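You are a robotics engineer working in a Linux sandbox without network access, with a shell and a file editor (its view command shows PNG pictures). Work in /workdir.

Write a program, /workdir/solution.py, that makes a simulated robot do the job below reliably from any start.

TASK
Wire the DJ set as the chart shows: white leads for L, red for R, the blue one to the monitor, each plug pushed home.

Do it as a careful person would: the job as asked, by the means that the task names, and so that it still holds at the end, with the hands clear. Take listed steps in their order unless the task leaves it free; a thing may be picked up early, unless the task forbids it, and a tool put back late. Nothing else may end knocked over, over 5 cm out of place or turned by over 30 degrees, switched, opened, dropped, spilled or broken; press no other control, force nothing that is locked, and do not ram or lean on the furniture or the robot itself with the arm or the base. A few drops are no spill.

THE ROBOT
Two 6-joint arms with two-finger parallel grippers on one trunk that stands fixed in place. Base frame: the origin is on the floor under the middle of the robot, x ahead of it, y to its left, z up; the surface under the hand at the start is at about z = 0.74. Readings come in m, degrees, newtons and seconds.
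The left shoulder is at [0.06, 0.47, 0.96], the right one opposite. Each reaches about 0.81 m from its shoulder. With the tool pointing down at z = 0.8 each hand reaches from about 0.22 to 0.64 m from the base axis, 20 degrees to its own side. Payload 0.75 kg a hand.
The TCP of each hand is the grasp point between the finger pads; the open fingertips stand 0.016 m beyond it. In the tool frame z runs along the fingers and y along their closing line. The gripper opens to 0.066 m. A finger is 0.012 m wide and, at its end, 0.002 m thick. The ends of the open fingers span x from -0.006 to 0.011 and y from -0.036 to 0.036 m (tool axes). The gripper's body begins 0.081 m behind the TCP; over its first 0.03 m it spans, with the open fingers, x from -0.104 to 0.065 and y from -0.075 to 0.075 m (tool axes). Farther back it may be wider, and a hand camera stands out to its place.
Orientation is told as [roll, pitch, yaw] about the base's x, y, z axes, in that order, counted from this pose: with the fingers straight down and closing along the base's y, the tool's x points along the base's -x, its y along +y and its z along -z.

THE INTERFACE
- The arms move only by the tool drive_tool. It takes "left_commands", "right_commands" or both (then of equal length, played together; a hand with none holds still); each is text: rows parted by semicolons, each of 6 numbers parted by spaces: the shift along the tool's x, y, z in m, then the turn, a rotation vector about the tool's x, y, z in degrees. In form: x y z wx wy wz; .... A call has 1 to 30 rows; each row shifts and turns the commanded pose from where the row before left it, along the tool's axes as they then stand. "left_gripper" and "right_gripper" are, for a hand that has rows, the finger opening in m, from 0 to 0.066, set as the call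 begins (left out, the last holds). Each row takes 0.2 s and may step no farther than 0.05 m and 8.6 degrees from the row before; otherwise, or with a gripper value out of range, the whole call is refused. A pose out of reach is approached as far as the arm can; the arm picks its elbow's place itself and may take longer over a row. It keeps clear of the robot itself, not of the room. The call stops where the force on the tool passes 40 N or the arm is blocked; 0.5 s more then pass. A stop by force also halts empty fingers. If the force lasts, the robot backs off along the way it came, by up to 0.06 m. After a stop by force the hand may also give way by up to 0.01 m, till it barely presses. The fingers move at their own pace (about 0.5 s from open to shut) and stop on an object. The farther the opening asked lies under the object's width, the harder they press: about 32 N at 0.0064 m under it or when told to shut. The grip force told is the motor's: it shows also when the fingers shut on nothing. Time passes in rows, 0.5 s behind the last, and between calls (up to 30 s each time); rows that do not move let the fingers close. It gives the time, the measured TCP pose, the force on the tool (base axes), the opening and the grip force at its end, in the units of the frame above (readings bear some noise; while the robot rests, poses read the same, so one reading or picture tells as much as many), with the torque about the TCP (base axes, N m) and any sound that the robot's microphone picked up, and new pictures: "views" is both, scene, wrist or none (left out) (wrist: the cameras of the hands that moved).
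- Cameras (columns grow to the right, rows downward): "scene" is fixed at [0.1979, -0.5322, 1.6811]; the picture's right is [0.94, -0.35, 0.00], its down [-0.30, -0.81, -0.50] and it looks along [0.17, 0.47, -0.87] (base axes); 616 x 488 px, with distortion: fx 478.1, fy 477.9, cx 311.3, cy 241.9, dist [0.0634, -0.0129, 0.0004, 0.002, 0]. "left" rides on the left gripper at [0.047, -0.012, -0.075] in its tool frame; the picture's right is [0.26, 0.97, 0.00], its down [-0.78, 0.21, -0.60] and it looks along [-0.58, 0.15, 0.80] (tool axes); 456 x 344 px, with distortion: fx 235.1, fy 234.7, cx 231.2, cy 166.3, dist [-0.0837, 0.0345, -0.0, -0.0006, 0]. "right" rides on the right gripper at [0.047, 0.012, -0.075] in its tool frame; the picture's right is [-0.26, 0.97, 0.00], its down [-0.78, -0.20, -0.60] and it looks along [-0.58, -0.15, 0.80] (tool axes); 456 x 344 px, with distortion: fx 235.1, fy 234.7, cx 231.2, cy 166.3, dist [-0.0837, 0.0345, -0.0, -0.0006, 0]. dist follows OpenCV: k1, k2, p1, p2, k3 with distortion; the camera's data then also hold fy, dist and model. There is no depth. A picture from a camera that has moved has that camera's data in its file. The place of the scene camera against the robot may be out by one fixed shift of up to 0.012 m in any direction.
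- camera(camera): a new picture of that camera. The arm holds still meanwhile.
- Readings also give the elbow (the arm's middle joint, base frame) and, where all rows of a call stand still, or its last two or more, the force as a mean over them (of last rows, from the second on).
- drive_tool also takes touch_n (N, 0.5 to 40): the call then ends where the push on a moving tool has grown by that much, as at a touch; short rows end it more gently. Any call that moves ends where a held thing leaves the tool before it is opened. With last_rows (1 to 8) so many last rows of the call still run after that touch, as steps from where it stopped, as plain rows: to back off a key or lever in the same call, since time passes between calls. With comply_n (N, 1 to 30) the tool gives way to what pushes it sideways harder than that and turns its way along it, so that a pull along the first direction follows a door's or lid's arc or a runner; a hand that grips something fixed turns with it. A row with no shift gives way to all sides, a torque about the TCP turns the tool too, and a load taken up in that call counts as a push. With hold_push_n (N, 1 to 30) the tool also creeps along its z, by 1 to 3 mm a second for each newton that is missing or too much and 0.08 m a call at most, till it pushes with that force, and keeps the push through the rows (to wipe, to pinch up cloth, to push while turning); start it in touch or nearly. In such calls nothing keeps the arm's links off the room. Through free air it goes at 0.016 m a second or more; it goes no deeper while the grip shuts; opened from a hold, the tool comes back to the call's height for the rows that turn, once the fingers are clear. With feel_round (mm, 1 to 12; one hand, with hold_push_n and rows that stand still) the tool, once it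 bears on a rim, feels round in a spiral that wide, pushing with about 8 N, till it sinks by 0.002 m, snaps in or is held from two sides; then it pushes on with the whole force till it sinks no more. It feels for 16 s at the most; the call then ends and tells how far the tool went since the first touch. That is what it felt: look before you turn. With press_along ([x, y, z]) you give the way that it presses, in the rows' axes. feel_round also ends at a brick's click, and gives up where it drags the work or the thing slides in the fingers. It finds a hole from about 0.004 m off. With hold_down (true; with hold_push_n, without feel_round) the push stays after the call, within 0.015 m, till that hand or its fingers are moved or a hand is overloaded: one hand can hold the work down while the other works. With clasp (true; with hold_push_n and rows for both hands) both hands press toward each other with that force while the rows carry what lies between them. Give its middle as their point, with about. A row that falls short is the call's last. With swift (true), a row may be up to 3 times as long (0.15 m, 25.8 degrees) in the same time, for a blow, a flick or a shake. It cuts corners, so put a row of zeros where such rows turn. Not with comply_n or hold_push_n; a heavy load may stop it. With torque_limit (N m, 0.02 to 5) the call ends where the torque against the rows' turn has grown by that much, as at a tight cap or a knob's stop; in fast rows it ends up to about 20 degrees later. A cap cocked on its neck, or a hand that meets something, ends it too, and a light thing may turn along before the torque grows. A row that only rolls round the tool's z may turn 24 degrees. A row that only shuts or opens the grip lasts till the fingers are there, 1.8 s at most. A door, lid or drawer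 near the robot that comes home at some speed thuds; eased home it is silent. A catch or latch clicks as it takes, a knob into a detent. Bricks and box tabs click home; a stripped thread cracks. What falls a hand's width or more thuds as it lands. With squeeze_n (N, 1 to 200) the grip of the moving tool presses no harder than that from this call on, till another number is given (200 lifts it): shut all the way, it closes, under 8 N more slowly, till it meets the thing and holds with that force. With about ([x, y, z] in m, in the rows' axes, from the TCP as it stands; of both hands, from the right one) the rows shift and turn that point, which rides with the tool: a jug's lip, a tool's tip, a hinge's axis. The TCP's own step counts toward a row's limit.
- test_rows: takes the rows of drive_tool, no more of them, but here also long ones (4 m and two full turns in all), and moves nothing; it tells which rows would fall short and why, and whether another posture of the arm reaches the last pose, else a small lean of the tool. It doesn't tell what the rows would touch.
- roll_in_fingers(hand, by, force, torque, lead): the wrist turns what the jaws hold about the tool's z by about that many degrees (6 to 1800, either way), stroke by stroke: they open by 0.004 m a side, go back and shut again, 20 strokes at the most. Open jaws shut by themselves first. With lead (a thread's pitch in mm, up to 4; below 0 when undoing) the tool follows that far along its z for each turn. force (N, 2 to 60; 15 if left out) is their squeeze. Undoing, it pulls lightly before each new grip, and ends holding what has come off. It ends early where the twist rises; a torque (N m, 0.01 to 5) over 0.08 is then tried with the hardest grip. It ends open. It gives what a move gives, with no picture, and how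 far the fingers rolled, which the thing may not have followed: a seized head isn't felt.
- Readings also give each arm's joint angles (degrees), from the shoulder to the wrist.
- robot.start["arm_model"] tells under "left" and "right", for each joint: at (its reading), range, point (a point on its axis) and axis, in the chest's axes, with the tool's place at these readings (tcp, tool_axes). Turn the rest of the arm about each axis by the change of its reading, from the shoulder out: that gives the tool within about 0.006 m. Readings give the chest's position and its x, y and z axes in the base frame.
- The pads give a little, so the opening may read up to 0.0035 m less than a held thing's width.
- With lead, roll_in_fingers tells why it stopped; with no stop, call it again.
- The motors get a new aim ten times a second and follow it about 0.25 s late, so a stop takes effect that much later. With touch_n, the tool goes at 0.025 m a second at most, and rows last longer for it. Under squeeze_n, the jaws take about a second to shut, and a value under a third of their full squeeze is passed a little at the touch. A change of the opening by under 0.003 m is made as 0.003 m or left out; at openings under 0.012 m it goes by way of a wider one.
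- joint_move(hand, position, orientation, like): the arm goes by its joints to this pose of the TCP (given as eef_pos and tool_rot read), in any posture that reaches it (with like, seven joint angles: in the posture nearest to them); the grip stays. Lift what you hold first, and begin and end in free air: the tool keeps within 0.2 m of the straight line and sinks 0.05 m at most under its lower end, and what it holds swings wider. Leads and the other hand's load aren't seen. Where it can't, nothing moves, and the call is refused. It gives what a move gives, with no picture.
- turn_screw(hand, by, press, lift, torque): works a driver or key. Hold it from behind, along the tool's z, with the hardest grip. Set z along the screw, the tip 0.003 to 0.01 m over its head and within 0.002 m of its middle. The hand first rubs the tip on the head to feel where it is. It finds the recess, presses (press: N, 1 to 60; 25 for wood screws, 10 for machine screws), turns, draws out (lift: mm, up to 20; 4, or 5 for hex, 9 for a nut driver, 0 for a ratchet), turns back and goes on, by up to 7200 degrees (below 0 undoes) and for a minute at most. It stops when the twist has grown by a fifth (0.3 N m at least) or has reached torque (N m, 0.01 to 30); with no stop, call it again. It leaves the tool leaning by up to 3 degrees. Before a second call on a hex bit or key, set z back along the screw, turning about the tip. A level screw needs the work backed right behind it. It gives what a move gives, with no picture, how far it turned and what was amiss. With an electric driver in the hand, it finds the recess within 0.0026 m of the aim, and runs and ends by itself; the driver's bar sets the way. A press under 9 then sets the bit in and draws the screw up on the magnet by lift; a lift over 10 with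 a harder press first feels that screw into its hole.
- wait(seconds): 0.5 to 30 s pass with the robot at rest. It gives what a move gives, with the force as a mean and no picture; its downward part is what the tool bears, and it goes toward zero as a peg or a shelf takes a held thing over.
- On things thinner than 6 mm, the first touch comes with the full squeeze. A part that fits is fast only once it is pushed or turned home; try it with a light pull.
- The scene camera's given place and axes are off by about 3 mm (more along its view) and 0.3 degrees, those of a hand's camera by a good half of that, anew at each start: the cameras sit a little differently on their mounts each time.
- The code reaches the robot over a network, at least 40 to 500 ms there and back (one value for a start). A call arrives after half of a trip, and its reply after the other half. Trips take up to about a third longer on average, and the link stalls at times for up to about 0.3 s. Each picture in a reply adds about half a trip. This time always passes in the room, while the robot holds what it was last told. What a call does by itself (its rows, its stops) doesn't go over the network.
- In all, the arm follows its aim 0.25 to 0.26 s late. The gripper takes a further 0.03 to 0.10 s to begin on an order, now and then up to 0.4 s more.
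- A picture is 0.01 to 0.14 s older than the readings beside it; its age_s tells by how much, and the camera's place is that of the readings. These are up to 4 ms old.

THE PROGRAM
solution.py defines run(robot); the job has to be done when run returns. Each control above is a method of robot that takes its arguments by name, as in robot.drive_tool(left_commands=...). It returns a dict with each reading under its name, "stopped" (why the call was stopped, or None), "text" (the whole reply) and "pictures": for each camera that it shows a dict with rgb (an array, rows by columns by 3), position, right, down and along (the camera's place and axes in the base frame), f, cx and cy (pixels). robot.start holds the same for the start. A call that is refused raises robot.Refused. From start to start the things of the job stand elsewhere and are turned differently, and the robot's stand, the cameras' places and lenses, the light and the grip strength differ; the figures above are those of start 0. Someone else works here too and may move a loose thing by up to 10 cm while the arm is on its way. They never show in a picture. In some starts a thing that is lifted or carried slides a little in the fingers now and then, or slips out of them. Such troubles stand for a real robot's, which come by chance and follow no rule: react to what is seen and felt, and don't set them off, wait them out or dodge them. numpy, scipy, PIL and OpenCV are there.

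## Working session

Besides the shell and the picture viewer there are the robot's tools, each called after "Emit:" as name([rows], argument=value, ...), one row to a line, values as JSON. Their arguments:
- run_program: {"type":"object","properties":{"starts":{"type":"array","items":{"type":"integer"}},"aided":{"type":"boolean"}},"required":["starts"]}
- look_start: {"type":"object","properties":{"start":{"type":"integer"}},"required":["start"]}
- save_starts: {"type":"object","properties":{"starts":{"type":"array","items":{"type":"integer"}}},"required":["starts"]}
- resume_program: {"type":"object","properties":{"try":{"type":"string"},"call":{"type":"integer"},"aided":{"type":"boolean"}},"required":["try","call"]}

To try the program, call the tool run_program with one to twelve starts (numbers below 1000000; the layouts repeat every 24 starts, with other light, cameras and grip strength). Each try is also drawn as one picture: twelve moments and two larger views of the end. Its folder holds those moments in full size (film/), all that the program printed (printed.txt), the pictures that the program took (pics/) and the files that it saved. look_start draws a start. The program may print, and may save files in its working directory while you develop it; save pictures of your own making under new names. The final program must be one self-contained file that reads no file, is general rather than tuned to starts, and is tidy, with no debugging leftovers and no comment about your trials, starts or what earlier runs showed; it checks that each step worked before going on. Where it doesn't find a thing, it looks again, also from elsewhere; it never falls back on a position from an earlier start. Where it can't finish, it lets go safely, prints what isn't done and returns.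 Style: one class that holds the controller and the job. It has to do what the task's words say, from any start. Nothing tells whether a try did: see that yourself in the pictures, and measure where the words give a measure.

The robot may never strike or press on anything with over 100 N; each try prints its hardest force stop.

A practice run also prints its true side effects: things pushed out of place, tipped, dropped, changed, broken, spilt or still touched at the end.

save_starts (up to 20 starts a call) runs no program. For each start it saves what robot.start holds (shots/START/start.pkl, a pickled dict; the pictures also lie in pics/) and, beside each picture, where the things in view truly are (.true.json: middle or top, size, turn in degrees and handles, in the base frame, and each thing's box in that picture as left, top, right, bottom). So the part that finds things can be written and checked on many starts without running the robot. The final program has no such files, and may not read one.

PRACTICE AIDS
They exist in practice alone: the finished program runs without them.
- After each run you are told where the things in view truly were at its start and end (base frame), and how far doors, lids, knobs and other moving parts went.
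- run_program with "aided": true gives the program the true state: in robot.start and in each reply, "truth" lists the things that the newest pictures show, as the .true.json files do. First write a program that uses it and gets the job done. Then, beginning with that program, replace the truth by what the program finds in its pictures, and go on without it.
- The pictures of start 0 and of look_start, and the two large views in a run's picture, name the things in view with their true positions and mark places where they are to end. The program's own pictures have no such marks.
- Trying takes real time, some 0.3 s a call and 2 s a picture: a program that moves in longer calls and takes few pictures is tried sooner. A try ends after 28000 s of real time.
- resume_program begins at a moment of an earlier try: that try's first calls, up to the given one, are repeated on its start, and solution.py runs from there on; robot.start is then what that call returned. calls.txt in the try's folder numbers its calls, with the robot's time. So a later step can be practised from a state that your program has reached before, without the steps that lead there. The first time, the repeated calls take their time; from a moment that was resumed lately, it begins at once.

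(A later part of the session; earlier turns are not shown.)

Emit:
run_program(starts=[4,12,16,9,10,13,14,15,17,19,20,21], aided=true)

```text
start 4: the program ran to its end; ended at 1630 s after 733 calls; force stops 0; side effects: none; picture: runs/029_start4/film.png
truly, at the start (base frame, m): white lead middle [0.467, -0.024, 0.743]; white plug middle [0.47, 0.26, 0.747], turned 4.0 degrees; white plug middle [0.463, -0.308, 0.747], turned 4.0 degrees; red lead middle [0.419, 0.093, 0.743]; red plug middle [0.422, 0.377, 0.747], turned 173.0 degrees; red plug middle [0.418, -0.191, 0.747], turned 2.0 degrees; white lead middle [0.402, -0.138, 0.743]; white plug middle [0.409, 0.144, 0.747], turned -5.0 degrees; white plug middle [0.427, -0.421, 0.747], turned 13.0 degrees; red lead middle [0.36, 0.126, 0.743]; red plug middle [0.369, 0.41, 0.747], turned 171.0 degrees; red plug middle [0.352, -0.158, 0.747], turned 175.0 degrees; blue lead middle [0.293, -0.116, 0.744]; blue plug middle [0.299, 0.167, 0.747], turned 180.0 degrees; blue plug middle [0.302, -0.398, 0.747], turned 5.0 degrees; white lead middle [0.272, -0.001, 0.744]
truly, at the end (base frame, m): white lead middle [0.401, -0.215, 0.763]; white plug middle [0.517, -0.03, 0.785], turned 79.0 degrees; white plug middle [0.517, -0.403, 0.785], turned -93.0 degrees; red lead middle [0.403, -0.262, 0.76]; red plug middle [0.517, -0.075, 0.785], turned 82.0 degrees; red plug middle [0.518, -0.448, 0.785], turned 86.0 degrees; white lead middle [0.391, 0.207, 0.761]; white plug middle [0.518, 0.239, 0.785], turned -84.0 degrees; white plug middle [0.517, 0.105, 0.785], turned 94.0 degrees; red lead middle [0.369, -0.249, 0.759]; red plug middle [0.517, -0.165, 0.785], turned 86.0 degrees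; red plug middle [0.518, -0.298, 0.785], turned -94.0 degrees; blue lead middle [0.391, 0.19, 0.763]; blue plug middle [0.517, 0.36, 0.785], turned -94.0 degrees; blue plug middle [0.517, 0.015, 0.785], turned -86.0 degrees; white lead middle [0.369, -0.187, 0.764]
All plugs are home.

start 12: the program ran to its end; ended at 189 s after 41 calls; force stops 0; side effects: none; picture: runs/029_start12/film.png
truly, at the start (base frame, m): white lead middle [0.413, -0.022, 0.743]; white plug middle [0.407, 0.262, 0.747], turned 7.0 degrees; white plug middle [0.419, -0.306, 0.747], turned 6.0 degrees; red lead middle [0.382, 0.067, 0.745]; red plug middle [0.363, 0.347, 0.747], turned 1.0 degrees; red plug middle [0.371, -0.212, 0.747], turned 169.0 degrees; white lead middle [0.398, -0.127, 0.744]; white plug middle [0.399, 0.155, 0.748], turned -41.0 degrees; white plug middle [0.418, -0.411, 0.747], turned -177.0 degrees; red lead middle [0.303, 0.072, 0.743]; red plug middle [0.308, 0.356, 0.747], turned 174.0 degrees; red plug middle [0.299, -0.212, 0.747], turned 175.0 degrees; blue lead middle [0.232, -0.058, 0.743]; blue plug middle [0.243, 0.225, 0.747], turned 3.0 degrees; blue plug middle [0.213, -0.34, 0.747], turned 176.0 degrees; white lead middle [0.209, 0.079, 0.746]
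truly, at the end (base frame, m): white lead middle [0.413, -0.022, 0.743]; white plug middle [0.407, 0.262, 0.747], turned 7.0 degrees; white plug middle [0.419, -0.306, 0.747], turned 6.0 degrees; red lead middle [0.382, 0.067, 0.745]; red plug middle [0.363, 0.347, 0.747], turned 1.0 degrees; red plug middle [0.371, -0.212, 0.747], turned 169.0 degrees; white lead middle [0.398, -0.127, 0.744]; white plug middle [0.399, 0.155, 0.748], turned -41.0 degrees; white plug middle [0.418, -0.411, 0.747], turned -177.0 degrees; red lead middle [0.303, 0.072, 0.743]; red plug middle [0.308, 0.356, 0.747], turned 174.0 degrees; red plug middle [0.299, -0.212, 0.747], turned 175.0 degrees; blue lead middle [0.232, -0.058, 0.743]; blue plug middle [0.243, 0.225, 0.747], turned 3.0 degrees; blue plug middle [0.213, -0.34, 0.747], turned 176.0 degrees; white lead middle [0.209, 0.079, 0.746]
stopped 0 home

start 16: the program ran to its end; ended at 2286 s after 720 calls; force stops 2, the hardest at 60 N; side effects: none; picture: runs/029_start16/film.png
truly, at the start (base frame, m): white lead middle [0.482, -0.093, 0.743]; white plug middle [0.484, 0.191, 0.747], turned 4.0 degrees; white plug middle [0.48, -0.377, 0.747], turned 4.0 degrees; red lead middle [0.409, 0.063, 0.743]; red plug middle [0.407, 0.348, 0.747], turned 171.0 degrees; red plug middle [0.413, -0.22, 0.747], turned 4.0 degrees; white lead middle [0.369, -0.095, 0.743]; white plug middle [0.377, 0.188, 0.747], turned 174.0 degrees; white plug middle [0.362, -0.38, 0.747], turned 2.0 degrees; red lead middle [0.334, 0.045, 0.745]; red plug middle [0.345, 0.326, 0.747], turned 2.0 degrees; red plug middle [0.232, -0.207, 0.747], turned 153.0 degrees; blue lead middle [0.317, -0.06, 0.743]; blue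 plug middle [0.31, 0.225, 0.747], turned 5.0 degrees; blue plug middle [0.321, -0.343, 0.747], turned 179.0 degrees; white lead middle [0.29, 0.043, 0.744]
truly, at the end (base frame, m): white lead middle [0.46, -0.183, 0.765]; white plug middle [0.517, -0.03, 0.785], turned 89.0 degrees; white plug middle [0.387, -0.434, 0.747], turned -20.0 degrees; red lead middle [0.377, -0.261, 0.751]; red plug middle [0.517, -0.075, 0.785], turned -86.0 degrees; red plug middle [0.384, -0.534, 0.747], turned -168.0 degrees; white lead middle [0.373, 0.28, 0.751]; white plug middle [0.383, 0.552, 0.747], turned -6.0 degrees; white plug middle [0.517, 0.105, 0.785], turned 96.0 degrees; red lead middle [0.355, -0.345, 0.752]; red plug middle [0.517, -0.165, 0.785], turned 34.0 degrees; red plug middle [0.318, -0.619, 0.747], turned -178.0 degrees; blue lead middle [0.354, 0.197, 0.751]; blue plug middle [0.321, 0.471, 0.747], turned 171.0 degrees; blue plug middle [0.517, 0.015, 0.785], turned 91.0 degrees; white lead middle [0.244, -0.083, 0.744]
stopped 6 home

start 9: the program ran to its end; ended at 1463 s after 684 calls; force stops 0; side effects: none; picture: runs/029_start9/film.png
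truly, at the start (base frame, m): white lead middle [0.483, -0.111, 0.743]; white plug middle [0.486, 0.174, 0.747], turned 4.0 degrees; white plug middle [0.48, -0.395, 0.747], turned 4.0 degrees; red lead middle [0.451, 0.047, 0.743]; red plug middle [0.429, 0.331, 0.747], turned 28.0 degrees; red plug middle [0.468, -0.236, 0.747], turned 4.0 degrees; white lead middle [0.41, -0.119, 0.743]; white plug middle [0.314, 0.143, 0.747], turned 12.0 degrees; white plug middle [0.438, -0.4, 0.747], turned 176.0 degrees; red lead middle [0.333, 0.033, 0.743]; red plug middle [0.331, 0.317, 0.747], turned 177.0 degrees; red plug middle [0.337, -0.251, 0.747], turned 3.0 degrees; blue lead middle [0.324, -0.189, 0.743]; blue plug middle [0.297, 0.094, 0.747], turned 11.0 degrees; blue plug middle [0.349, -0.472, 0.747], turned -177.0 degrees; white lead middle [0.25, 0.083, 0.745]
truly, at the end (base frame, m): white lead middle [0.402, -0.217, 0.762]; white plug middle [0.517, -0.03, 0.785], turned 89.0 degrees; white plug middle [0.518, -0.403, 0.785], turned 91.0 degrees; red lead middle [0.403, -0.262, 0.759]; red plug middle [0.518, -0.075, 0.785], turned 75.0 degrees; red plug middle [0.517, -0.448, 0.785], turned 93.0 degrees; white lead middle [0.374, 0.184, 0.758]; white plug middle [0.518, 0.244, 0.785], turned -84.0 degrees; white plug middle [0.518, 0.105, 0.785], turned -173.0 degrees; red lead middle [0.366, -0.231, 0.761]; red plug middle [0.517, -0.165, 0.785], turned 7.0 degrees; red plug middle [0.517, -0.298, 0.785], turned 97.0 degrees; blue lead middle [0.39, 0.185, 0.764]; blue plug middle [0.516, 0.36, 0.785], turned 91.0 degrees; blue plug middle [0.518, 0.015, 0.785], turned 93.0 degrees; white lead middle [0.363, -0.182, 0.763]
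All plugs are home.

start 10: the program ran to its end; ended at 1451 s after 640 calls; force stops 0; side effects: none; picture: runs/029_start10/film.png
truly, at the start (base frame, m): white lead middle [0.454, 0.217, 0.743]; white plug middle [0.464, 0.501, 0.747], turned 4.0 degrees; white plug middle [0.422, -0.065, 0.747], turned -4.0 degrees; red lead middle [0.478, 0.118, 0.744]; red plug middle [0.479, 0.402, 0.747], turned 179.0 degrees; red plug middle [0.508, -0.162, 0.747], turned -1.0 degrees; white lead middle [0.487, -0.007, 0.744]; white plug middle [0.491, 0.277, 0.747], turned -179.0 degrees; white plug middle [0.474, -0.291, 0.747], turned -6.0 degrees; red lead middle [0.352, 0.124, 0.743]; red plug middle [0.361, 0.408, 0.747], turned 173.0 degrees; red plug middle [0.344, -0.16, 0.747], turned 174.0 degrees; blue lead middle [0.307, 0.045, 0.743]; blue plug middle [0.312, 0.33, 0.747], turned 5.0 degrees; blue plug middle [0.299, -0.238, 0.747], turned 176.0 degrees; white lead middle [0.271, 0.208, 0.743]
truly, at the end (base frame, m): white lead middle [0.367, 0.326, 0.761]; white plug middle [0.518, 0.389, 0.785], turned 88.0 degrees; white plug middle [0.518, 0.255, 0.785], turned 93.0 degrees; red lead middle [0.407, -0.116, 0.762]; red plug middle [0.518, 0.075, 0.785], turned 89.0 degrees; red plug middle [0.518, -0.308, 0.785], turned 88.0 degrees; white lead middle [0.406, -0.072, 0.758]; white plug middle [0.518, 0.12, 0.785], turned -87.0 degrees; white plug middle [0.516, -0.262, 0.785], turned -93.0 degrees; red lead middle [0.367, -0.082, 0.761]; red plug middle [0.518, -0.014, 0.785], turned 88.0 degrees; red plug middle [0.518, -0.153, 0.785], turned 90.0 degrees; blue lead middle [0.389, 0.334, 0.762]; blue plug middle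 [0.516, 0.51, 0.785], turned -90.0 degrees; blue plug middle [0.518, 0.166, 0.785], turned -102.0 degrees; white lead middle [0.363, -0.034, 0.764]
All plugs are home.

start 13: the program ran to its end; ended at 1604 s after 699 calls; force stops 0; side effects: none; picture: runs/029_start13/film.png
truly, at the start (base frame, m): white lead middle [0.489, -0.065, 0.744]; white plug middle [0.457, 0.216, 0.747], turned 12.0 degrees; white plug middle [0.499, -0.347, 0.747], turned -175.0 degrees; red lead middle [0.458, 0.037, 0.745]; red plug middle [0.421, 0.317, 0.747], turned -172.0 degrees; red plug middle [0.47, -0.244, 0.747], turned 0.0 degrees; white lead middle [0.393, -0.052, 0.743]; white plug middle [0.386, 0.232, 0.747], turned 175.0 degrees; white plug middle [0.402, -0.336, 0.747], turned 7.0 degrees; red lead middle [0.358, -0.065, 0.743]; red plug middle [0.348, 0.219, 0.747], turned 177.0 degrees; red plug middle [0.367, -0.349, 0.747], turned 178.0 degrees; blue lead middle [0.315, -0.048, 0.743]; blue plug middle [0.311, 0.237, 0.747], turned 6.0 degrees; blue plug middle [0.317, -0.331, 0.747], turned 178.0 degrees; white lead middle [0.264, 0.049, 0.743]
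truly, at the end (base frame, m): white lead middle [0.425, -0.207, 0.767]; white plug middle [0.517, -0.03, 0.785], turned 87.0 degrees; white plug middle [0.516, -0.403, 0.785], turned 90.0 degrees; red lead middle [0.408, -0.275, 0.76]; red plug middle [0.518, -0.448, 0.785], turned 88.0 degrees; white lead middle [0.37, 0.167, 0.761]; white plug middle [0.518, 0.238, 0.785], turned -88.0 degrees; white plug middle [0.518, 0.105, 0.785], turned -96.0 degrees; red lead middle [0.368, -0.247, 0.761]; red plug middle [0.517, -0.164, 0.785], turned 86.0 degrees; red plug middle [0.518, -0.298, 0.785], turned 91.0 degrees; blue lead middle [0.374, 0.164, 0.767]; blue plug middle [0.518, 0.016, 0.785], turned 92.0 degrees; white lead middle [0.363, -0.188, 0.765]; white plug middle [0.518, -0.253, 0.785], turned -91.0 degrees; red lead middle [0.365, 0.131, 0.761]
All plugs are home.

start 14: the program ran to its end; ended at 1686 s after 677 calls; force stops 0; side effects: none; picture: runs/029_start14/film.png
truly, at the start (base frame, m): white lead middle [0.531, 0.066, 0.744]; white plug middle [0.54, 0.347, 0.747], turned 176.0 degrees; white plug middle [0.51, -0.214, 0.747], turned 2.0 degrees; red lead middle [0.506, 0.175, 0.747]; red plug middle [0.492, 0.456, 0.747], turned 178.0 degrees; red plug middle [0.526, -0.106, 0.749], turned -17.0 degrees; white lead middle [0.451, 0.098, 0.743]; white plug middle [0.44, 0.381, 0.747], turned 176.0 degrees; white plug middle [0.464, -0.186, 0.747], turned 8.0 degrees; red lead middle [0.399, 0.065, 0.743]; red plug middle [0.399, 0.349, 0.747], turned 174.0 degrees; red plug middle [0.399, -0.219, 0.747], turned 175.0 degrees; blue lead middle [0.36, 0.08, 0.744]; blue plug middle [0.342, 0.364, 0.747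], turned -157.0 degrees; blue plug middle [0.367, -0.203, 0.747], turned 5.0 degrees; white lead middle [0.348, 0.212, 0.743]
truly, at the end (base frame, m): white lead middle [0.452, -0.066, 0.76]; white plug middle [0.567, 0.12, 0.785], turned 86.0 degrees; white plug middle [0.568, -0.252, 0.785], turned -94.0 degrees; red lead middle [0.45, -0.109, 0.769]; red plug middle [0.567, 0.075, 0.785], turned 87.0 degrees; red plug middle [0.568, -0.298, 0.785], turned -88.0 degrees; white lead middle [0.418, 0.317, 0.764]; white plug middle [0.568, 0.39, 0.785], turned 84.0 degrees; white plug middle [0.568, 0.255, 0.785], turned -163.0 degrees; red lead middle [0.416, -0.096, 0.761]; red plug middle [0.566, -0.015, 0.785], turned 89.0 degrees; red plug middle [0.567, -0.148, 0.785], turned 93.0 degrees; blue lead middle [0.424, 0.33, 0.761]; blue plug middle [0.531, 0.517, 0.785], turned -87.0 degrees; blue plug middle [0.567, 0.166, 0.785], turned -97.0 degrees; white lead middle [0.414, -0.039, 0.761]
All plugs are home.

start 15: the program ran to its end; ended at 1638 s after 646 calls; force stops 0; side effects: none; picture: runs/029_start15/film.png
truly, at the start (base frame, m): white lead middle [0.448, -0.095, 0.743]; white plug middle [0.455, 0.189, 0.747], turned -168.0 degrees; white plug middle [0.445, -0.379, 0.747], turned 1.0 degrees; red lead middle [0.465, 0.043, 0.743]; red plug middle [0.439, 0.326, 0.747], turned 164.0 degrees; red plug middle [0.493, -0.239, 0.747], turned 9.0 degrees; white lead middle [0.394, -0.089, 0.743]; white plug middle [0.388, 0.194, 0.747], turned 175.0 degrees; white plug middle [0.403, -0.374, 0.747], turned 7.0 degrees; red lead middle [0.352, 0.036, 0.743]; red plug middle [0.353, 0.32, 0.747], turned 175.0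 degrees; red plug middle [0.351, -0.248, 0.747], turned 176.0 degrees; blue lead middle [0.308, -0.164, 0.743]; blue plug middle [0.31, 0.12, 0.747], turned 6.0 degrees; blue plug middle [0.304, -0.448, 0.747], turned 177.0 degrees; white lead middle [0.274, 0.131, 0.744]
truly, at the end (base frame, m): white lead middle [0.397, -0.215, 0.76]; white plug middle [0.518, -0.03, 0.785], turned 85.0 degrees; white plug middle [0.504, -0.406, 0.785], turned 87.0 degrees; red lead middle [0.393, -0.258, 0.761]; red plug middle [0.5, -0.45, 0.785], turned 86.0 degrees; white lead middle [0.374, 0.187, 0.759]; white plug middle [0.517, 0.243, 0.785], turned -88.0 degrees; white plug middle [0.518, 0.105, 0.785], turned -108.0 degrees; red lead middle [0.366, -0.232, 0.761]; red plug middle [0.517, -0.304, 0.785], turned 90.0 degrees; blue lead middle [0.382, 0.178, 0.762]; blue plug middle [0.501, 0.364, 0.785], turned 98.0 degrees; blue plug middle [0.518, 0.015, 0.785], turned 91.0 degrees; white lead middle [0.363, -0.185, 0.763]; white plug middle [0.518, -0.259, 0.785], turned -91.0 degrees; red lead middle [0.365, 0.135, 0.763]
All plugs are home.

start 17: the program ran to its end; ended at 1425 s after 632 calls; force stops 0; side effects: none; picture: runs/029_start17/film.png
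truly, at the start (base frame, m): white lead middle [0.466, -0.011, 0.743]; white plug middle [0.475, 0.273, 0.747], turned 3.0 degrees; white plug middle [0.457, -0.295, 0.747], turned 3.0 degrees; red lead middle [0.415, -0.007, 0.743]; red plug middle [0.414, 0.277, 0.747], turned 172.0 degrees; red plug middle [0.419, -0.291, 0.747], turned 4.0 degrees; white lead middle [0.381, -0.06, 0.743]; white plug middle [0.382, 0.224, 0.747], turned 174.0 degrees; white plug middle [0.382, -0.344, 0.747], turned 6.0 degrees; red lead middle [0.352, 0.038, 0.743]; red plug middle [0.357, 0.322, 0.747], turned 175.0 degrees; red plug middle [0.349, -0.246, 0.747], turned 174.0 degrees; blue lead middle [0.316, -0.041, 0.743]; blue plug middle [0.312, 0.243, 0.747], turned 5.0 degrees; blue plug middle [0.317, -0.325, 0.747], turned 178.0 degrees; white lead middle [0.271, -0.004, 0.743]
truly, at the end (base frame, m): white lead middle [0.401, -0.215, 0.765]; white plug middle [0.516, -0.03, 0.785], turned 48.0 degrees; white plug middle [0.517, -0.402, 0.785], turned 138.0 degrees; red lead middle [0.403, -0.263, 0.759]; red plug middle [0.517, -0.075, 0.785], turned -87.0 degrees; red plug middle [0.517, -0.448, 0.785], turned 94.0 degrees; white lead middle [0.378, 0.187, 0.761]; white plug middle [0.517, 0.241, 0.785], turned -85.0 degrees; white plug middle [0.518, 0.105, 0.785], turned 92.0 degrees; red lead middle [0.367, -0.245, 0.76]; red plug middle [0.516, -0.165, 0.785], turned 79.0 degrees; red plug middle [0.517, -0.298, 0.785], turned -94.0 degrees; blue lead middle [0.391, 0.179, 0.764]; blue plug middle [0.517, 0.36, 0.785], turned 90.0 degrees; blue plug middle [0.517, 0.016, 0.785], turned 91.0 degrees; white lead middle [0.363, -0.187, 0.764]
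All plugs are home.

start 19: the program ran to its end; ended at 1612 s after 730 calls; force stops 0; side effects: none; picture: runs/029_start19/film.png
truly, at the start (base frame, m): white lead middle [0.462, 0.062, 0.744]; white plug middle [0.459, 0.346, 0.747], turned -175.0 degrees; white plug middle [0.459, -0.223, 0.747], turned 1.0 degrees; red lead middle [0.446, 0.168, 0.743]; red plug middle [0.388, 0.447, 0.747], turned -179.0 degrees; red plug middle [0.499, -0.111, 0.747], turned 11.0 degrees; white lead middle [0.402, -0.087, 0.743]; white plug middle [0.32, 0.173, 0.752], turned 91.0 degrees; white plug middle [0.402, -0.367, 0.747], turned 35.0 degrees; red lead middle [0.35, 0.098, 0.743]; red plug middle [0.346, 0.382, 0.747], turned 175.0 degrees; red plug middle [0.354, -0.186, 0.747], turned 176.0 degrees; blue lead middle [0.31, 0.101, 0.743]; blue plug middle [0.312, 0.386, 0.747], turned 2.0 degrees; blue plug middle [0.306, -0.182, 0.747], turned 177.0 degrees; white lead middle [0.298, 0.139, 0.745]
truly, at the end (base frame, m): white lead middle [0.406, -0.124, 0.759]; white plug middle [0.516, 0.066, 0.785], turned 90.0 degrees; white plug middle [0.517, -0.303, 0.785], turned 90.0 degrees; red lead middle [0.401, -0.163, 0.76]; red plug middle [0.517, 0.02, 0.785], turned 89.0 degrees; red plug middle [0.518, -0.348, 0.785], turned 85.0 degrees; white lead middle [0.371, 0.277, 0.76]; white plug middle [0.518, 0.338, 0.785], turned -89.0 degrees; white plug middle [0.516, 0.201, 0.785], turned 98.0 degrees; red lead middle [0.366, -0.133, 0.761]; red plug middle [0.517, -0.069, 0.785], turned -61.0 degrees; red plug middle [0.518, -0.198, 0.785], turned -90.0 degrees; blue lead middle [0.382, 0.278, 0.767]; blue plug middle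 [0.505, 0.463, 0.785], turned 97.0 degrees; blue plug middle [0.517, 0.111, 0.785], turned -107.0 degrees; white lead middle [0.363, -0.084, 0.762]
All plugs are home.

start 20: the program ran to its end; ended at 1449 s after 632 calls; force stops 0; side effects: none; picture: runs/029_start20/film.png
truly, at the start (base frame, m): white lead middle [0.436, -0.022, 0.744]; white plug middle [0.496, 0.243, 0.747], turned -42.0 degrees; white plug middle [0.434, -0.301, 0.747], turned 174.0 degrees; red lead middle [0.431, 0.167, 0.745]; red plug middle [0.455, 0.449, 0.747], turned 176.0 degrees; red plug middle [0.405, -0.112, 0.747], turned -30.0 degrees; white lead middle [0.393, -0.009, 0.743]; white plug middle [0.386, 0.274, 0.747], turned 170.0 degrees; white plug middle [0.404, -0.294, 0.747], turned 7.0 degrees; red lead middle [0.342, 0.17, 0.743]; red plug middle [0.344, 0.453, 0.747], turned -180.0 degrees; red plug middle [0.293, -0.107, 0.747], turned -38.0 degrees; blue lead middle [0.323, 0.011, 0.743]; blue plug middle [0.308, 0.293, 0.747], turned 3.0 degrees; blue plug middle [0.362, -0.267, 0.747], turned -176.0 degrees; white lead middle [0.281, 0.154, 0.743]
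truly, at the end (base frame, m): white lead middle [0.401, -0.118, 0.761]; white plug middle [0.517, 0.07, 0.785], turned 90.0 degrees; white plug middle [0.515, -0.309, 0.785], turned 87.0 degrees; red lead middle [0.403, -0.159, 0.759]; red plug middle [0.516, 0.025, 0.785], turned 89.0 degrees; red plug middle [0.511, -0.354, 0.785], turned 93.0 degrees; white lead middle [0.37, 0.274, 0.759]; white plug middle [0.518, 0.338, 0.785], turned -26.0 degrees; white plug middle [0.517, 0.205, 0.785], turned 137.0 degrees; red lead middle [0.367, -0.142, 0.761]; red plug middle [0.518, -0.065, 0.785], turned -69.0 degrees; red plug middle [0.518, -0.199, 0.785], turned -91.0 degrees; blue lead middle [0.407, 0.317, 0.77]; blue plug middle [0.51, 0.51, 0.785], turned -104.0 degrees; blue plug middle [0.516, 0.115, 0.785], turned 103.0 degrees; white lead middle [0.362, -0.086, 0.763]
All plugs are home.

start 21: the program ran to its end; ended at 3439 s after 1736 calls; force stops 0; side effects: none; picture: runs/029_start21/film.png
truly, at the start (base frame, m): white lead middle [0.459, -0.126, 0.743]; white plug middle [0.459, 0.158, 0.747], turned 4.0 degrees; white plug middle [0.459, -0.41, 0.747], turned 5.0 degrees; red lead middle [0.426, 0.031, 0.743]; red plug middle [0.423, 0.315, 0.747], turned 173.0 degrees; red plug middle [0.431, -0.253, 0.747], turned 4.0 degrees; white lead middle [0.391, -0.066, 0.743]; white plug middle [0.385, 0.218, 0.747], turned 175.0 degrees; white plug middle [0.399, -0.35, 0.747], turned 7.0 degrees; red lead middle [0.347, -0.058, 0.743]; red plug middle [0.34, 0.226, 0.747], turned -9.0 degrees; red plug middle [0.355, -0.342, 0.747], turned -179.0 degrees; blue lead middle [0.326, -0.154, 0.743]; blue plug middle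 [0.309, 0.13, 0.747], turned -19.0 degrees; blue plug middle [0.341, -0.437, 0.747], turned -177.0 degrees; white lead middle [0.319, 0.053, 0.743]
truly, at the end (base frame, m): white lead middle [0.386, -0.132, 0.767]; white plug middle [0.518, -0.03, 0.785], turned 90.0 degrees; white plug middle [0.518, -0.12, 0.785], turned 91.0 degrees; red lead middle [0.379, -0.247, 0.752]; red plug middle [0.518, -0.075, 0.785], turned 82.0 degrees; red plug middle [0.458, -0.482, 0.747], turned -118.0 degrees; white lead middle [0.374, 0.183, 0.758]; white plug middle [0.518, 0.238, 0.785], turned -88.0 degrees; white plug middle [0.518, 0.105, 0.785], turned 97.0 degrees; red lead middle [0.369, -0.242, 0.76]; red plug middle [0.518, -0.165, 0.785], turned 82.0 degrees; red plug middle [0.518, -0.298, 0.785], turned -93.0 degrees; blue lead middle [0.387, 0.182, 0.763]; blue plug middle [0.512, 0.365, 0.785], turned 123.0 degrees; blue plug middle [0.517, 0.015, 0.785], turned 92.0 degrees; white lead middle [0.37, -0.312, 0.763]
stopped 13 home
```

```bash
cd /workdir/dev; python3 ov.py 029 | cut -c1-900; cut -c1-250 ../runs/029_start12/log.txt | tail -60
```

```text
-- 029_start10 bL^ bL^ aR^ bL^ MON^ MON^ bR^ bR^ aL^ pL^ pR^ pR^ 1L 2R 1R BOO mL~ 2L mR mL aR aL MON bL bR pL pR
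    #585 pR:402,-391,-85 e0.93 | #637 All plugs are home.
-- 029_start12 aR^ aR* aR^ aR* aR^ aR* aR^ aR* aR^ aR*
    #11 aR:196,219,93 draw | #11 a red plug is out of reach
    #14 aR:196,219,93 tug | #14 the cord of a red plug is out of reach
    #17 aR:197,219,93 draw | #17 a red plug is out of reach
    #20 aR:196,219,93 tug | #20 the cord of a red plug is out of reach
    #23 aR:197,219,93 draw | #23 a red plug is out of reach
    #26 aR:196,219,93 tug | #26 the cord of a red plug is out of reach
    #29 aR:196,219,93 draw | #29 a red plug is out of reach
    #32 aR:196,219,93 tug | #32 the cord of a red plug is out of reach
    #35 aR:196,219,93 draw | #35 a red plug is out of reach
    #38 aR:197,219,93 tug | #38 the cord of a red plug is out of reach
-- 029_start13 aR^ aR^ aR^ bL^ bL^ MON^ MON^ bR^ bR^ aL^ aL^ pR^ pR^ pL^ pL* pL^ pL^ 1L 2R BOO 1R 2L mL mL pR^ mR aR aL MON~ MON bL bR pL pR
    #18 aR:198,134,103 draw | STOP #25 draw_out>lay_down>travel>move blk | #25 a slipped left hand
    #187 pL:512,-487,-84 draw | #187 a white plug is out of reach
    #190 pL:512,-487,-85 tug
    #377 mL:401,-85,94 e0.93,mR:0.4 | STOP #385 pick>lift>move blk | #385 a slipped right hand
    #517 MON:311,437,83 e0.90 | #527 MONITOR IN is not seen laid 382,316,30?
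    #652 pR:417,-538,-60 e0.86 | #696 All plugs are home.
-- 029_start14 aR^ aR^ bL^ MON^ bL^ MON^ bR^ bR^ aL^ aL^ pL^ pL^ pR^ pR^ pR^ 1L mL~ 2R BOO mL mR~ mR 2L 1R aR aL MON bL bR pL pR
    #626 pR:270,-306,-116 e0.88 | #674 All plugs are home.
-- 029_start15 bL^ bL^ aR^ aR^ bL^ MON^ MON^ bR^ bR^ aL^ aL^ pL^ pL^ pR^ pR^ 1L 2R BOO 1R 2L mR~mL mR mL aR aL MON bL bR pL pR
    #11 bL:198,-124,-123 draw | STOP #19 draw_out>lay_down>feel blk | #19 stopped in row 5 (right hand): the held thing left the tool; the commanded pose is 
    #595 pR:395,-520,-79 e0.86 | #643 All plugs are home.
-- 029_start16 bR^ aR^ aR^ bR^ bL^ bL^ MON^ MON^ aL^ aL^ pR^ pR^ pL^ pL^ pL^ pL^ 1L mL 2R mR mR BOO 2L~ 2L~ 2L~ 2L bL^ 2L* bL^ 2L bL* 1R bL^ 2L* bL* 2L
    #327 mR:409,-73,91 e0.97 | #337 misgrip red
    #397 2L:293,-76,89 e0.97 | #404 CH 2 L is not seen laid 391,-74,0?
    #413 2L:395,-68,25 e0.97 | #419 CH 2 L is not seen laid 390,-74,0?
    #431 2L:395,-67,25 e0.93 | #486 CH 2 L is not seen laid 432,-35,-30?
    #493 2L:547,111,-4 e-3.91 | #493 a white plug is out of reach
    #509 bL:279,-458,-87 draw miss[2L] | #511 a white moved
    #528 2L:279,-458,-87 tug miss[bL] | STOP #531 tug>grip 60 N
    #552 bL:280,-459,-85 draw miss[2L] | #553 a white moved
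    #570 2L:280,-458,-85 e0.91 miss[bL] | #571 a white moved
    #588 bL:280,-458,-86 tug miss[2L] | STOP #591 tug>grip 50 N
    #652 bL:283,-458,-84 draw miss[2L] | #653 a white moved
    #670 2L:283,-458,-84 tug miss[bL]
    #693 bL:325,-319,-41 tug miss[2L]
    #716 2L:331,-244,-30 e0.97 miss[bL] | #717 a white moved
-- 029_start17 aR^ aR^ bL^ bL^ MON^ MON^ bR^ bR^ aL^ aL^ pR^ pR^ pL^ pL^ 1L mL 2R mR BOO 2L 1R aR aL MON~ MON bL bR pL pR
    #585 pR:412,-536,-78 e0.86 | #629 All plugs are home.
-- 029_start19 aR^ aR^ MON^ MON^ aL^ bR^ bR^ aL^ bL^ bL^ MON^ pL^ pL^ pR^ pR^ aL^ pR^ 1L mL 2R mR mR~ mR BOO 2L 1R aR aL MON bL bR pL pR
    #350 mR:392,21,91 e0.78 | #360 misgrip red
    #680 pR:402,-429,-82 e0.91 | #727 All plugs are home.
-- 029_start20 aR^ aR^ bL^ bL^ bR^ MON^ bR^ MON^ aL^ aL^ pR^ pR^ pR^ pL^ pL^ 1L 2R mL mR BOO 2L 1R aR aL MON~ MON bL bR pL pR
    #152 pR:419,-350,-90 draw | #160 misgrip red
    #457 MON:310,511,64 e0.64 | #467 MONITOR IN was lost from sight laid 437,420,0?
    #588 pR:421,-412,-74 e0.91 | #629 All plugs are home.
-- 029_start21 aR^ aR^ bL^ bL^ MON^ MON^ bL^ bR^ MON^ bR^ MON^ aL^ aL^ pR^ pR^ pL^ pL^ pL^ pL^ pL^ pL^ pL^ pL^ 1L 1R mL~bL BOO mL mR 2L 2R aR aL MON bL bR bR pL pR~ pR~ pR~ pR~ pR~ pR~ pR~ pR~
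    #105 bL:314,-493,-86 draw miss[2L] | #112 a white moved
    #694 bR:360,-609,-75 e0.91 | #703 misgrip red
    #738 pL:300,-527,-56 e0.84 | IN
    AMP IN L in gap -24.1
    #799 pR:392,-521,-73 e0.86 | #923 no entry AMP IN R laid 444,-480,0?
    #934 pR:444,-485,-46 e0.83 | #1007 this grip does not reach AMP IN R laid 404,-480,0?
    #1018 pR:395,-488,-51 e0.83 | #1139 no entry AMP IN R laid 444,-480,0?
    #1150 pR:442,-481,-40 e0.84 | #1290 no entry AMP IN R laid 444,-480,0?
    #1301 pR:444,-480,-38 e0.83 | #1367 this grip does not reach AMP IN R laid 404,-480,0?
    #1378 pR:400,-486,-47 e0.85 | #1502 no entry AMP IN R laid 444,-480,0?
    #1513 pR:446,-480,-36 e0.84 | #1588 this grip does not reach AMP IN R laid 404,-480,0?
    #1599 pR:395,-488,-49 e0.84 | #1729 no entry AMP IN R laid 444,-480,0?
-- 029_start4 aR^ aR^ aR^ aR^ bL^ bL^ bL^ MON^ MON^ bR^ bR^ bR^ aL^ aL^ pR^ pR^ pL^ pL^ 1L mL 2R mR BOO 2L 1R aR aL MON~ MON bL bR pL pR
    #315 mL:450,-72,75 e0.93 | STOP #342 push_home>push blk | IN
    MAIN L in gap -29.3
    #683 pR:414,-533,-80 e0.87 | #730 All plugs are home.
-- 029_start9 aR^ aR^ bL^ bL^ aR^ MON^ MON^ aL^ bR^ bR^ aL^ pR^ pR^ pL^ 1L mL 2R mR BOO 1R 2L aR aL MON bL bR pL pR
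    #232 mL:472,-58,84 e0.83 | STOP #259 push_home>push blk | IN
    MAIN L in gap -25.8 | STOP #274 check>push blk
    MAIN L in gap -28.6
    #442 aR:261,486,97 e0.84 | IN
    DECK A OUT R in gap -26.4
    #636 pR:426,-529,-74 e0.87 | #681 All plugs are home.
#12 t72.3 survey>tour>move l[ 232.1  492.4 1000.7] F[2 0 1] o66.0 r[ 230.6 -110.5 1004.9] F[-2 -7 -2] o66.0 PIC  
#13 t74.9 survey>tour>move l[231.6 298.4 997.5] F[-3  4 -2] o66.0 r[ 227.2 -278.1 1003.7] F[4 5 1] o66.0 PIC  
#14 t77.4 survey>tour>move l[225.5 105.7 998.4] F[-3  6 -2] o66.0 r[ 217.8 -442.5 1007.1] F[5 2 1] o66.0 PIC  
  NOTE MON:248,215,90 aL:406,148,84 aR:196,219,93 1L:431,-397,-85 1R:266,-319,-86 BOO:226,-328,-92 mL:413,255,94 mR:367,340,92 2L:213,350,92 2R:311,348,90 bL:213,-191,-92 bR:310,-199,-90 pL:430,-292,-88 pR:384,-199,-98
== NEXT #14 aR:196,219,93 tug missing
!! #14 Setback: the cord of a red plug is out of reach
#15 t85.1 survey>tour>move l[229.  490.2 998. ] F[2 0 1] o66.0 r[ 228.7 -110.7 1003.2] F[-4 -6 -1] o66.0 PIC  
#16 t87.7 survey>tour>move l[227.3 300.1 997. ] F[-3  4 -1] o66.0 r[ 227.2 -279.8 1007.1] F[4 4 1] o66.0 PIC  
#17 t90.2 survey>tour>move l[227.2 105.2 998.2] F[-4  6 -3] o66.0 r[ 216.4 -443.2 1005.7] F[4 2 0] o66.0 PIC  
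  NOTE MON:249,215,90 aL:406,148,86 aR:197,219,93 1L:430,-397,-85 1R:266,-319,-85 BOO:226,-328,-92 mL:413,255,93 mR:367,340,92 2L:213,350,92 2R:311,348,90 bL:213,-192,-92 bR:310,-200,-90 pL:430,-293,-89 pR:384,-199,-100
== NEXT #17 aR:197,219,93 draw missing
!! #17 Setback: a red plug is out of reach
#18 t96.8 survey>tour>move l[229.3 491.8 998.6] F[3 0 2] o66.0 r[ 227.9 -111.1 1003.6] F[-3 -6 -2] o66.0 PIC  
#19 t99.5 survey>tour>move l[230.2 301.1 995.5] F[-3  3 -1] o66.0 r[ 222.1 -279.6 1005.2] F[5 4 1] o66.0 PIC  
#20 t101.9 survey>tour>move l[226.5 106.1 998.9] F[-4  6 -2] o66.0 r[ 214.8 -443.9 1006.3] F[4 1 1] o66.0 PIC  
  NOTE MON:248,215,90 aL:406,148,84 aR:196,219,93 1L:430,-397,-85 1R:266,-319,-85 BOO:226,-328,-92 mL:412,255,93 mR:367,341,92 2L:213,350,92 2R:311,348,90 bL:213,-192,-92 bR:310,-199,-90 pL:430,-292,-86 pR:384,-199,-100
== NEXT #20 aR:196,219,93 tug missing
!! #20 Setback: the cord of a red plug is out of reach
#21 t109.3 survey>tour>move l[229.8 492.1 999. ] F[2 0 1] o66.0 r[ 227.6 -109.7 1001.7] F[-3 -5 -2] o66.0 PIC  
#22 t112.0 survey>tour>move l[227.3 302.2 995.5] F[-4  3 -1] o66.0 r[ 226.5 -279.2 1005.6] F[4 3 0] o66.0 PIC  
     err l [-2.9  2.2 -2.2] [-0.1  0.3  0.1] sag [-0.  -1.  -0.4 -0.   0.   0. ] play [0.3 0.9 0.3 0.2 0.1 0.3]
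#23 t114.5 survey>tour>move l[226.2 103.9 995.4] F[-3  6 -3] o66.0 r[ 218.7 -442.2 1007.5] F[4 1 0] o66.0 PIC  
  NOTE MON:248,215,90 aL:406,148,83 aR:197,219,93 1L:430,-397,-86 1R:266,-319,-85 BOO:226,-328,-92 mL:413,255,93 mR:367,340,92 2L:213,351,92 2R:311,348,91 bL:213,-192,-92 bR:310,-199,-90 pL:430,-293,-88 pR:384,-199,-99
== NEXT #23 aR:197,219,93 draw missing
!! #23 Setback: a red plug is out of reach
#24 t121.0 survey>tour>move l[ 229.5  490.5 1001.9] F[5 0 1] o66.0 r[ 229.8 -109.4 1005.2] F[-2 -6 -2] o66.0 PIC  
#25 t123.6 survey>tour>move l[226.4 299.4 996. ] F[-3  4  0] o66.0 r[ 224.4 -279.5 1006.1] F[3 3 1] o66.0 PIC  
     err l [-3.8 -0.5 -1.7] [0.2 0.2 0.2] sag [-0.4 -1.1 -0.3 -0.  -0.1 -0.3] play [0.2 0.8 0.4 0.2 0.1 0.2]
#26 t126.1 survey>tour>move l[227.5 105.7 997.2] F[-3  5 -3] o66.0 r[ 217.9 -443.3 1007.7] F[4 1 1] o66.0 PIC  
  NOTE MON:248,215,90 aL:406,148,84 aR:196,219,93 1L:430,-397,-85 1R:266,-319,-85 BOO:226,-328,-92 mL:413,255,93 mR:367,340,92 2L:213,350,92 2R:311,348,91 bL:213,-192,-92 bR:310,-200,-90 pL:430,-293,-88 pR:384,-199,-100
== NEXT #26 aR:196,219,93 tug missing
!! #26 Setback: the cord of a red plug is out of reach
#27 t134.1 survey>tour>move l[228.7 492.5 998.8] F[1 0 2] o66.0 r[ 231.  -111.2 1003.9] F[-2 -5 -1] o66.0 PIC  
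#28 t136.7 survey>tour>move l[228.8 300.4 997.8] F[-4  3 -2] o66.0 r[ 225.6 -278.4 1004. ] F[3 4 1] o66.0 PIC  
#29 t139.3 survey>tour>move l[225.9 107.2 997.3] F[-3  6 -2] o66.0 r[ 217.2 -440.8 1009.7] F[5 1 0] o66.0 PIC  
  NOTE MON:248,215,90 aL:406,148,82 aR:196,219,93 1L:430,-397,-84 1R:266,-319,-85 BOO:226,-328,-92 mL:413,255,93 mR:367,340,92 2L:213,350,92 2R:311,348,91 bL:213,-192,-92 bR:310,-200,-90 pL:430,-293,-88 pR:384,-199,-100
== NEXT #29 aR:196,219,93 draw missing
!! #29 Setback: a red plug is out of reach
#30 t145.7 survey>tour>move l[ 229.5  492.7 1001. ] F[ 2 -1  1] o66.0 r[ 229.5 -112.3 1002.5] F[-2 -6 -1] o66.0 PIC  
#31 t148.3 survey>tour>move l[229.  299.  998.2] F[-3  3 -1] o66.0 r[ 223.6 -281.5 1002.4] F[3 3 1] o66.0 PIC  
#32 t150.8 survey>tour>move l[227.2 105.3 997.5] F[-4  7 -3] o66.0 r[ 217.2 -443.5 1006.5] F[5 0 0] o66.0 PIC  
  NOTE MON:248,215,90 aL:406,148,85 aR:196,219,93 1L:431,-397,-85 1R:266,-319,-85 BOO:226,-328,-92 mL:412,255,94 mR:367,340,92 2L:213,350,92 2R:311,347,90 bL:213,-192,-92 bR:310,-200,-90 pL:430,-292,-88 pR:384,-199,-100
== NEXT #32 aR:196,219,93 tug missing
!! #32 Setback: the cord of a red plug is out of reach
#33 t158.5 survey>tour>move l[230.8 490.2 997.9] F[3 0 1] o66.0 r[ 230.7 -108.8 1005.3] F[-4 -5 -2] o66.0 PIC  
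#34 t161.2 survey>tour>move l[229.8 300.3 996.6] F[-3  4 -1] o66.0 r[ 225.8 -276.7 1005.9] F[3 4 1] o66.0 PIC  
#35 t163.7 survey>tour>move l[225.8 107.3 997.8] F[-4  6 -3] o66.0 r[ 218.3 -443.1 1009.4] F[5 1 1] o66.0 PIC  
  NOTE MON:248,215,89 aL:406,148,84 aR:196,219,93 1L:430,-396,-85 1R:266,-319,-85 BOO:226,-328,-92 mL:413,255,93 mR:367,340,92 2L:213,350,92 2R:311,348,90 bL:213,-192,-92 bR:310,-200,-90 pL:430,-292,-87 pR:383,-199,-100
== NEXT #35 aR:196,219,93 draw missing
!! #35 Setback: a red plug is out of reach
#36 t170.2 survey>tour>move l[227.9 490.9 998.5] F[ 2 -1  0] o66.0 r[ 228.5 -112.6 1002.4] F[-3 -6 -1] o66.0 PIC  
#37 t172.9 survey>tour>move l[229.  300.1 998. ] F[-3  2 -1] o66.0 r[ 223.7 -280.  1003.1] F[3 3 1] o66.0 PIC  
#38 t175.3 survey>tour>move l[226.4 106.4 997.4] F[-3  5 -3] o66.0 r[ 216.4 -442.9 1005.4] F[4 1 1] o66.0 PIC  
  NOTE MON:248,215,90 aL:406,148,84 aR:197,219,93 1L:430,-396,-85 1R:266,-319,-85 BOO:226,-328,-92 mL:413,255,93 mR:367,340,92 2L:213,350,92 2R:311,348,90 bL:213,-192,-92 bR:310,-199,-90 pL:430,-292,-87 pR:384,-199,-100
== NEXT #38 aR:197,219,93 tug missing
!! #38 Setback: the cord of a red plug is out of reach
== END {'MONITOR IN': 'empty', 'DECK A OUT L': 'empty', 'DECK A OUT R': 'empty', 'CH 1 L': 'empty', 'CH 1 R': 'empty', 'BOOTH': 'empty', 'MAIN L': 'empty', 'MAIN R': 'empty', 'CH 2 L': 'empty', 'CH 2 R': 'empty', 'DECK B OUT L': 'empty', 'DECK B OUT 
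#39 t183.0 tour>move l[227.9 493.  998.2] F[0 0 1] o66.0 r[ 227.8 -109.9 1003. ] F[-4 -6 -1] o66.0 PIC  
#40 t185.7 tour>move l[229.5 299.1 996.4] F[-2  3 -1] o66.0 r[ 226.9 -279.9 1005.4] F[4 4 0] o66.0 PIC  
#41 t188.1 tour>move l[227.  105.7 999. ] F[-3  6 -2] o66.0 r[ 217.1 -443.4 1006.6] F[3 1 1] o66.0 PIC  
```

```bash
cd /workdir/dev; grep "^==\|^!!\|NOTE" ../runs/029_start21/log.txt | awk '/NOTE/{l=$0; next} {if(l!=""&&$0~/NEXT/)print l; print}' | grep -v LAID | sed -E 's/ (MON|aR|1R|BOO|mR|2R|bR|pR):[-0-9,?]+//g' | head -70 | cut -c1-200
```

```text
== PAIRS aL:388,205,91 1L:397,-343,-89 mL:460,144,88 2L:371,320,79 bL:268,-218,-102 pL:457,-403,-91 mixer [523.8 -34.4 783.2]
  NOTE aL:268,-218,-102 1L:371,320,79 mL:460,144,88 2L:397,-343,-89 bL:457,-403,-91 pL:388,205,91
== NEXT #14 draw missing
  NOTE aL:387,205,91 1L:398,-343,-89 mL:459,145,90 2L:371,319,79 bL:268,-219,-102 pL:457,-404,-91
== NEXT #26 draw missing
  NOTE
== NEXT #40 bL:269,-219,-100 draw missing
  NOTE aL:388,205,91 1L:398,-343,-89 mL:461,144,89 2L:347,121,79 bL:296,-427,-90 pL:457,-403,-92
== NEXT #54 bL:296,-427,-90 draw missing
  NOTE aL:388,205,92 1L:398,-343,-89 mL:461,144,89 2L:341,-81,79 bL:319,-630,-89 pL:457,-403,-91
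== NEXT #66 draw missing
  NOTE aL:388,205,92 1L:398,-343,-89 mL:461,145,88 2L:344,-78,81 bL:319,-627,-89 pL:457,-404,-91
== NEXT #78 draw missing
  NOTE aL:388,205,91 1L:398,-343,-89 mL:460,144,89 2L:344,-78,81? bL:314,-493,-86 pL:457,-403,-90
== NEXT #105 bL:314,-493,-86 draw missing 2L:344,-78,81?
!! #112 Setback: a white plug is not where it was
  NOTE aL:388,205,91 1L:398,-343,-89 mL:460,144,90 2L:314,-493,-86 bL:314,-493,-86? pL:457,-403,-91
== NEXT #134 draw missing bL:314,-493,-86?
  NOTE aL:388,205,90 1L:397,-343,-89 mL:461,144,89 2L:314,-494,-86 bL:360,43,62 pL:457,-404,-91
== NEXT #146 draw missing
  NOTE
== NEXT #160 draw missing
  NOTE aL:387,205,92 1L:398,-343,-88 mL:460,144,89 2L:314,-493,-86 bL:360,42,63 pL:457,-403,-88
== NEXT #172 draw missing
  NOTE
== NEXT #197 aL:387,204,89 draw missing
  NOTE aL:399,364,90 1L:395,-185,-91 mL:460,144,89 2L:314,-493,-86 bL:354,45,67 pL:457,-404,-91
== NEXT #210 aL:399,364,90 draw missing
  NOTE aL:398,542,89 1L:391,-3,-88 mL:460,144,89 2L:314,-494,-86 bL:354,45,68 pL:457,-403,-91
== NEXT #222 draw missing
  NOTE aL:398,542,89 1L:391,-3,-88 mL:460,144,89 2L:314,-493,-86 bL:354,45,68 pL:457,-404,-92
== NEXT #235 draw missing
  NOTE aL:398,542,89 1L:391,-3,-88 mL:461,144,88 2L:314,-493,-85 bL:354,45,67 pL:457,-403,-91
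== NEXT #248 pL:457,-403,-91 draw missing
  NOTE aL:398,542,89 1L:391,-3,-88 mL:458,15,86 2L:314,-493,-86 bL:354,45,68 pL:441,-531,-90
== NEXT #261 pL:441,-531,-90 draw missing
  NOTE aL:398,542,89 1L:392,-3,-88 mL:458,13,85 2L:315,-493,-85 bL:354,45,67 pL:437,-532,-92
== NEXT #274 pL:437,-532,-92 draw missing
  NOTE aL:398,542,89 1L:392,-3,-88 mL:459,17,85 2L:314,-494,-85 bL:354,45,68 pL:437,-529,-93
== NEXT #287 pL:437,-529,-93 draw missing
  NOTE aL:398,542,89 1L:391,-3,-87 mL:457,16,85 2L:314,-493,-85 bL:354,44,68 pL:436,-529,-92
== NEXT #300 pL:436,-529,-92 draw missing
  NOTE aL:398,542,89 1L:391,-3,-88 mL:457,15,85 2L:314,-493,-85 bL:354,45,67 pL:438,-530,-90
== NEXT #313 pL:438,-530,-90 draw missing
  NOTE aL:398,542,89 1L:391,-3,-87 mL:458,16,86 2L:314,-494,-86 bL:354,45,67 pL:438,-529,-90
== NEXT #326 pL:438,-529,-90 draw missing
  NOTE aL:398,542,89 1L:391,-3,-87 mL:458,15,85 2L:315,-493,-86 bL:354,45,67 pL:437,-529,-92
== NEXT #339 pL:437,-529,-92 draw missing
  NOTE aL:398,542,89 1L:391,-3,-88 mL:456,-99,77 2L:315,-493,-85 bL:354,45,67 pL:321,-628,-95
== NEXT #352 1L:391,-3,-88 ease 0.97 missing
== RESULT CH 1 L home device [521.4 -34.9 784. ]
  NOTE aL:397,544,84 mL:457,-99,78 2L:314,-493,-85 bL:354,45,67 pL:321,-629,-95
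== NEXT #383 ease 0.77,bL:0.6 missing
== RESULT CH 1 R home device [524.5 -34.1 783.2]
  NOTE aL:397,544,83 mL:457,-99,78 2L:314,-494,-85 bL:354,45,66 pL:321,-629,-95
== NEXT #411 mL:457,-99,78 ease 0.91,bL:0.7 missing
  NOTE aL:397,544,83 mL:456,-99,77 2L:314,-494,-85 bL:387,-30,58 pL:321,-629,-95
== NEXT #423 ease 0.87 missing
== RESULT BOOTH home device [524.3 -34.1 783.2]
  NOTE aL:398,544,83 mL:456,-99,77 2L:314,-494,-85 bL:387,-30,58 pL:321,-629,-95
== NEXT #449 mL:456,-99,77 ease 0.91,bL:1.0 missing
== RESULT MAIN L home device [524.2 -33.  784.2]
  NOTE aL:398,544,83 2L:328,-484,-84 bL:387,-29,55 pL:305,-515,-67
== NEXT #478 ease 0.97,bL:1.0 missing
== RESULT MAIN R home device [527.9 -33.5 782.8]
  NOTE aL:398,544,84 2L:324,-479,-85 bL:387,-28,54 pL:305,-515,-67
== NEXT #511 2L:324,-479,-85 ease 0.97,bL:1.0 missing
== RESULT CH 2 L home device [529.6 -32.9 784.3]
  NOTE aL:398,544,84 bL:387,-29,52 pL:305,-514,-67
== NEXT #545 ease 0.84,bL:1.0 missing
```

```bash
cd /workdir/dev; cat top.py; cat hv.py; cat rec.py
```

```text
# orthophoto of a survey: top.py RUN:n  (n = last call of a survey; 0 = the last one)
from rec import *
import sys
def ortho(run,n,res=.0016):
    R=recs(run,lambda k,st,r: r.get('pictures') and 'tour' in st and (not n or n-25<k<=n))
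    ns=sorted(R)[-3:]; w=at(R,ns[-1]); m=w.devices['mixer'].centre
    g=lattice(np.arange(m[0]+.05,m[0]-.37,-res),np.arange(m[1]+.66,m[1]-.66,-res),[TABLE+.004])[:,:,0]
    acc=np.zeros(g.shape,np.float32); best=np.zeros(g.shape[:2])
    for k in ns:
        w=at(R,k)
        for h in w.reply['pictures']:
            v=w.view(h); u=w.project(v,g); im=cv2.remap(rgb(w,h),u,None,cv2.INTER_LINEAR).astype(np.float32)
            wt=(w.sample(v,g)[...,SEEN]>.99)*unit(v.place-g)[...,2]; s=wt>best; acc[s]=im[s]; best[s]=wt[s]
    im=(255*np.clip(acc/np.percentile(acc,99.5),0,1)**.7).astype(np.uint8)[...,::-1].copy()
    cv2.putText(im,f'{run} #{ns[-1]}',(5,im.shape[0]-6),0,.5,(0,255,255)); return im
if __name__=='__main__':
    ims=[ortho(a.split(':')[0],int(n)) for a in sys.argv[1:] for n in (a.split(':')[1].split(',') if ':' in a else [0])]
    s=ims[0].shape[1::-1]; sheet([cv2.resize(i,s) for i in ims],'a.png',2 if len(ims)>1 else 1,False)
# hv.py RUN:n,n… : wrist pictures with the held plug's model and the sockets as known after that call
from rec import *
import sys
ims=[]; zoom='z' in sys.argv
for arg in [a for a in sys.argv[1:] if ':' in a]:
    run,ns=arg.split(':'); ns=[int(n) for n in ns.split(',')]
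    R=recs(run,lambda n,st,r: n in ns or n-1 in ns)
    for n in ns:
      for h in R[n].r['pictures']:
        w=at(R,n); vars(w).update(R[n+1].state); v=w.view(h); k=2 if zoom else 1
        im=canvas(v,rgb(w,h),k); held=w.arms[h].held or R[n].state['arms'][h].held
        if held:
            p,r=v.tool; dplug(im,v,Record(centre=p+r@held.centre,axis=r@held.axis,colour=held.plug.colour),k,0)
        for s in SOCKETS:
            mo,i=w.socket(s)
            if norm(mo-v.place)<.3: dring(im,v,Record(centre=mo,heading=heading_of(i),colour=SOCKETS[s].colour),k,0)
        im=im[::-1,::-1].copy()
        if zoom: im=im[120:464,228:684].copy()
        cv2.putText(im,f'{run[9:]} #{n}',(5,335),0,.6,(0,255,255)); ims.append(im)
sheet(ims,'a.png',4 if len(ims)>6 else 3 if len(ims)>4 else 2,False)
from dbg import *
def recs(run,want=None):
    f=open(f'/workdir/runs/{run}/rec.pkl','rb'); out={}
    while True:
        try: n,st,kw,r,state=pickle.load(f)
        except Exception: break
        if n==0 or want is None or want(n,st,r): out[n]=Record(n=n,st=st,kw=kw,r=r,state=state)
    return out
def unpack(r): return {**r,'pictures':{k:{**p,'rgb':cv2.imdecode(p['rgb'],-1)} for k,p in r.get('pictures',{}).items()}}
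def at(R,n):
    import copy
    w=Wiring(Record(start=unpack(R[0].r))); w.reply=unpack(R[n].r); vars(w).update(copy.deepcopy(R[n].state))
    if 'left_eef_pos' not in w.reply: w.reply={**R[max(k for k in R if k<n and 'left_eef_pos' in R[k].r)].r,**w.reply}
    return w
def rgb(w,h): return w.reply['pictures'][h]['rgb']
```

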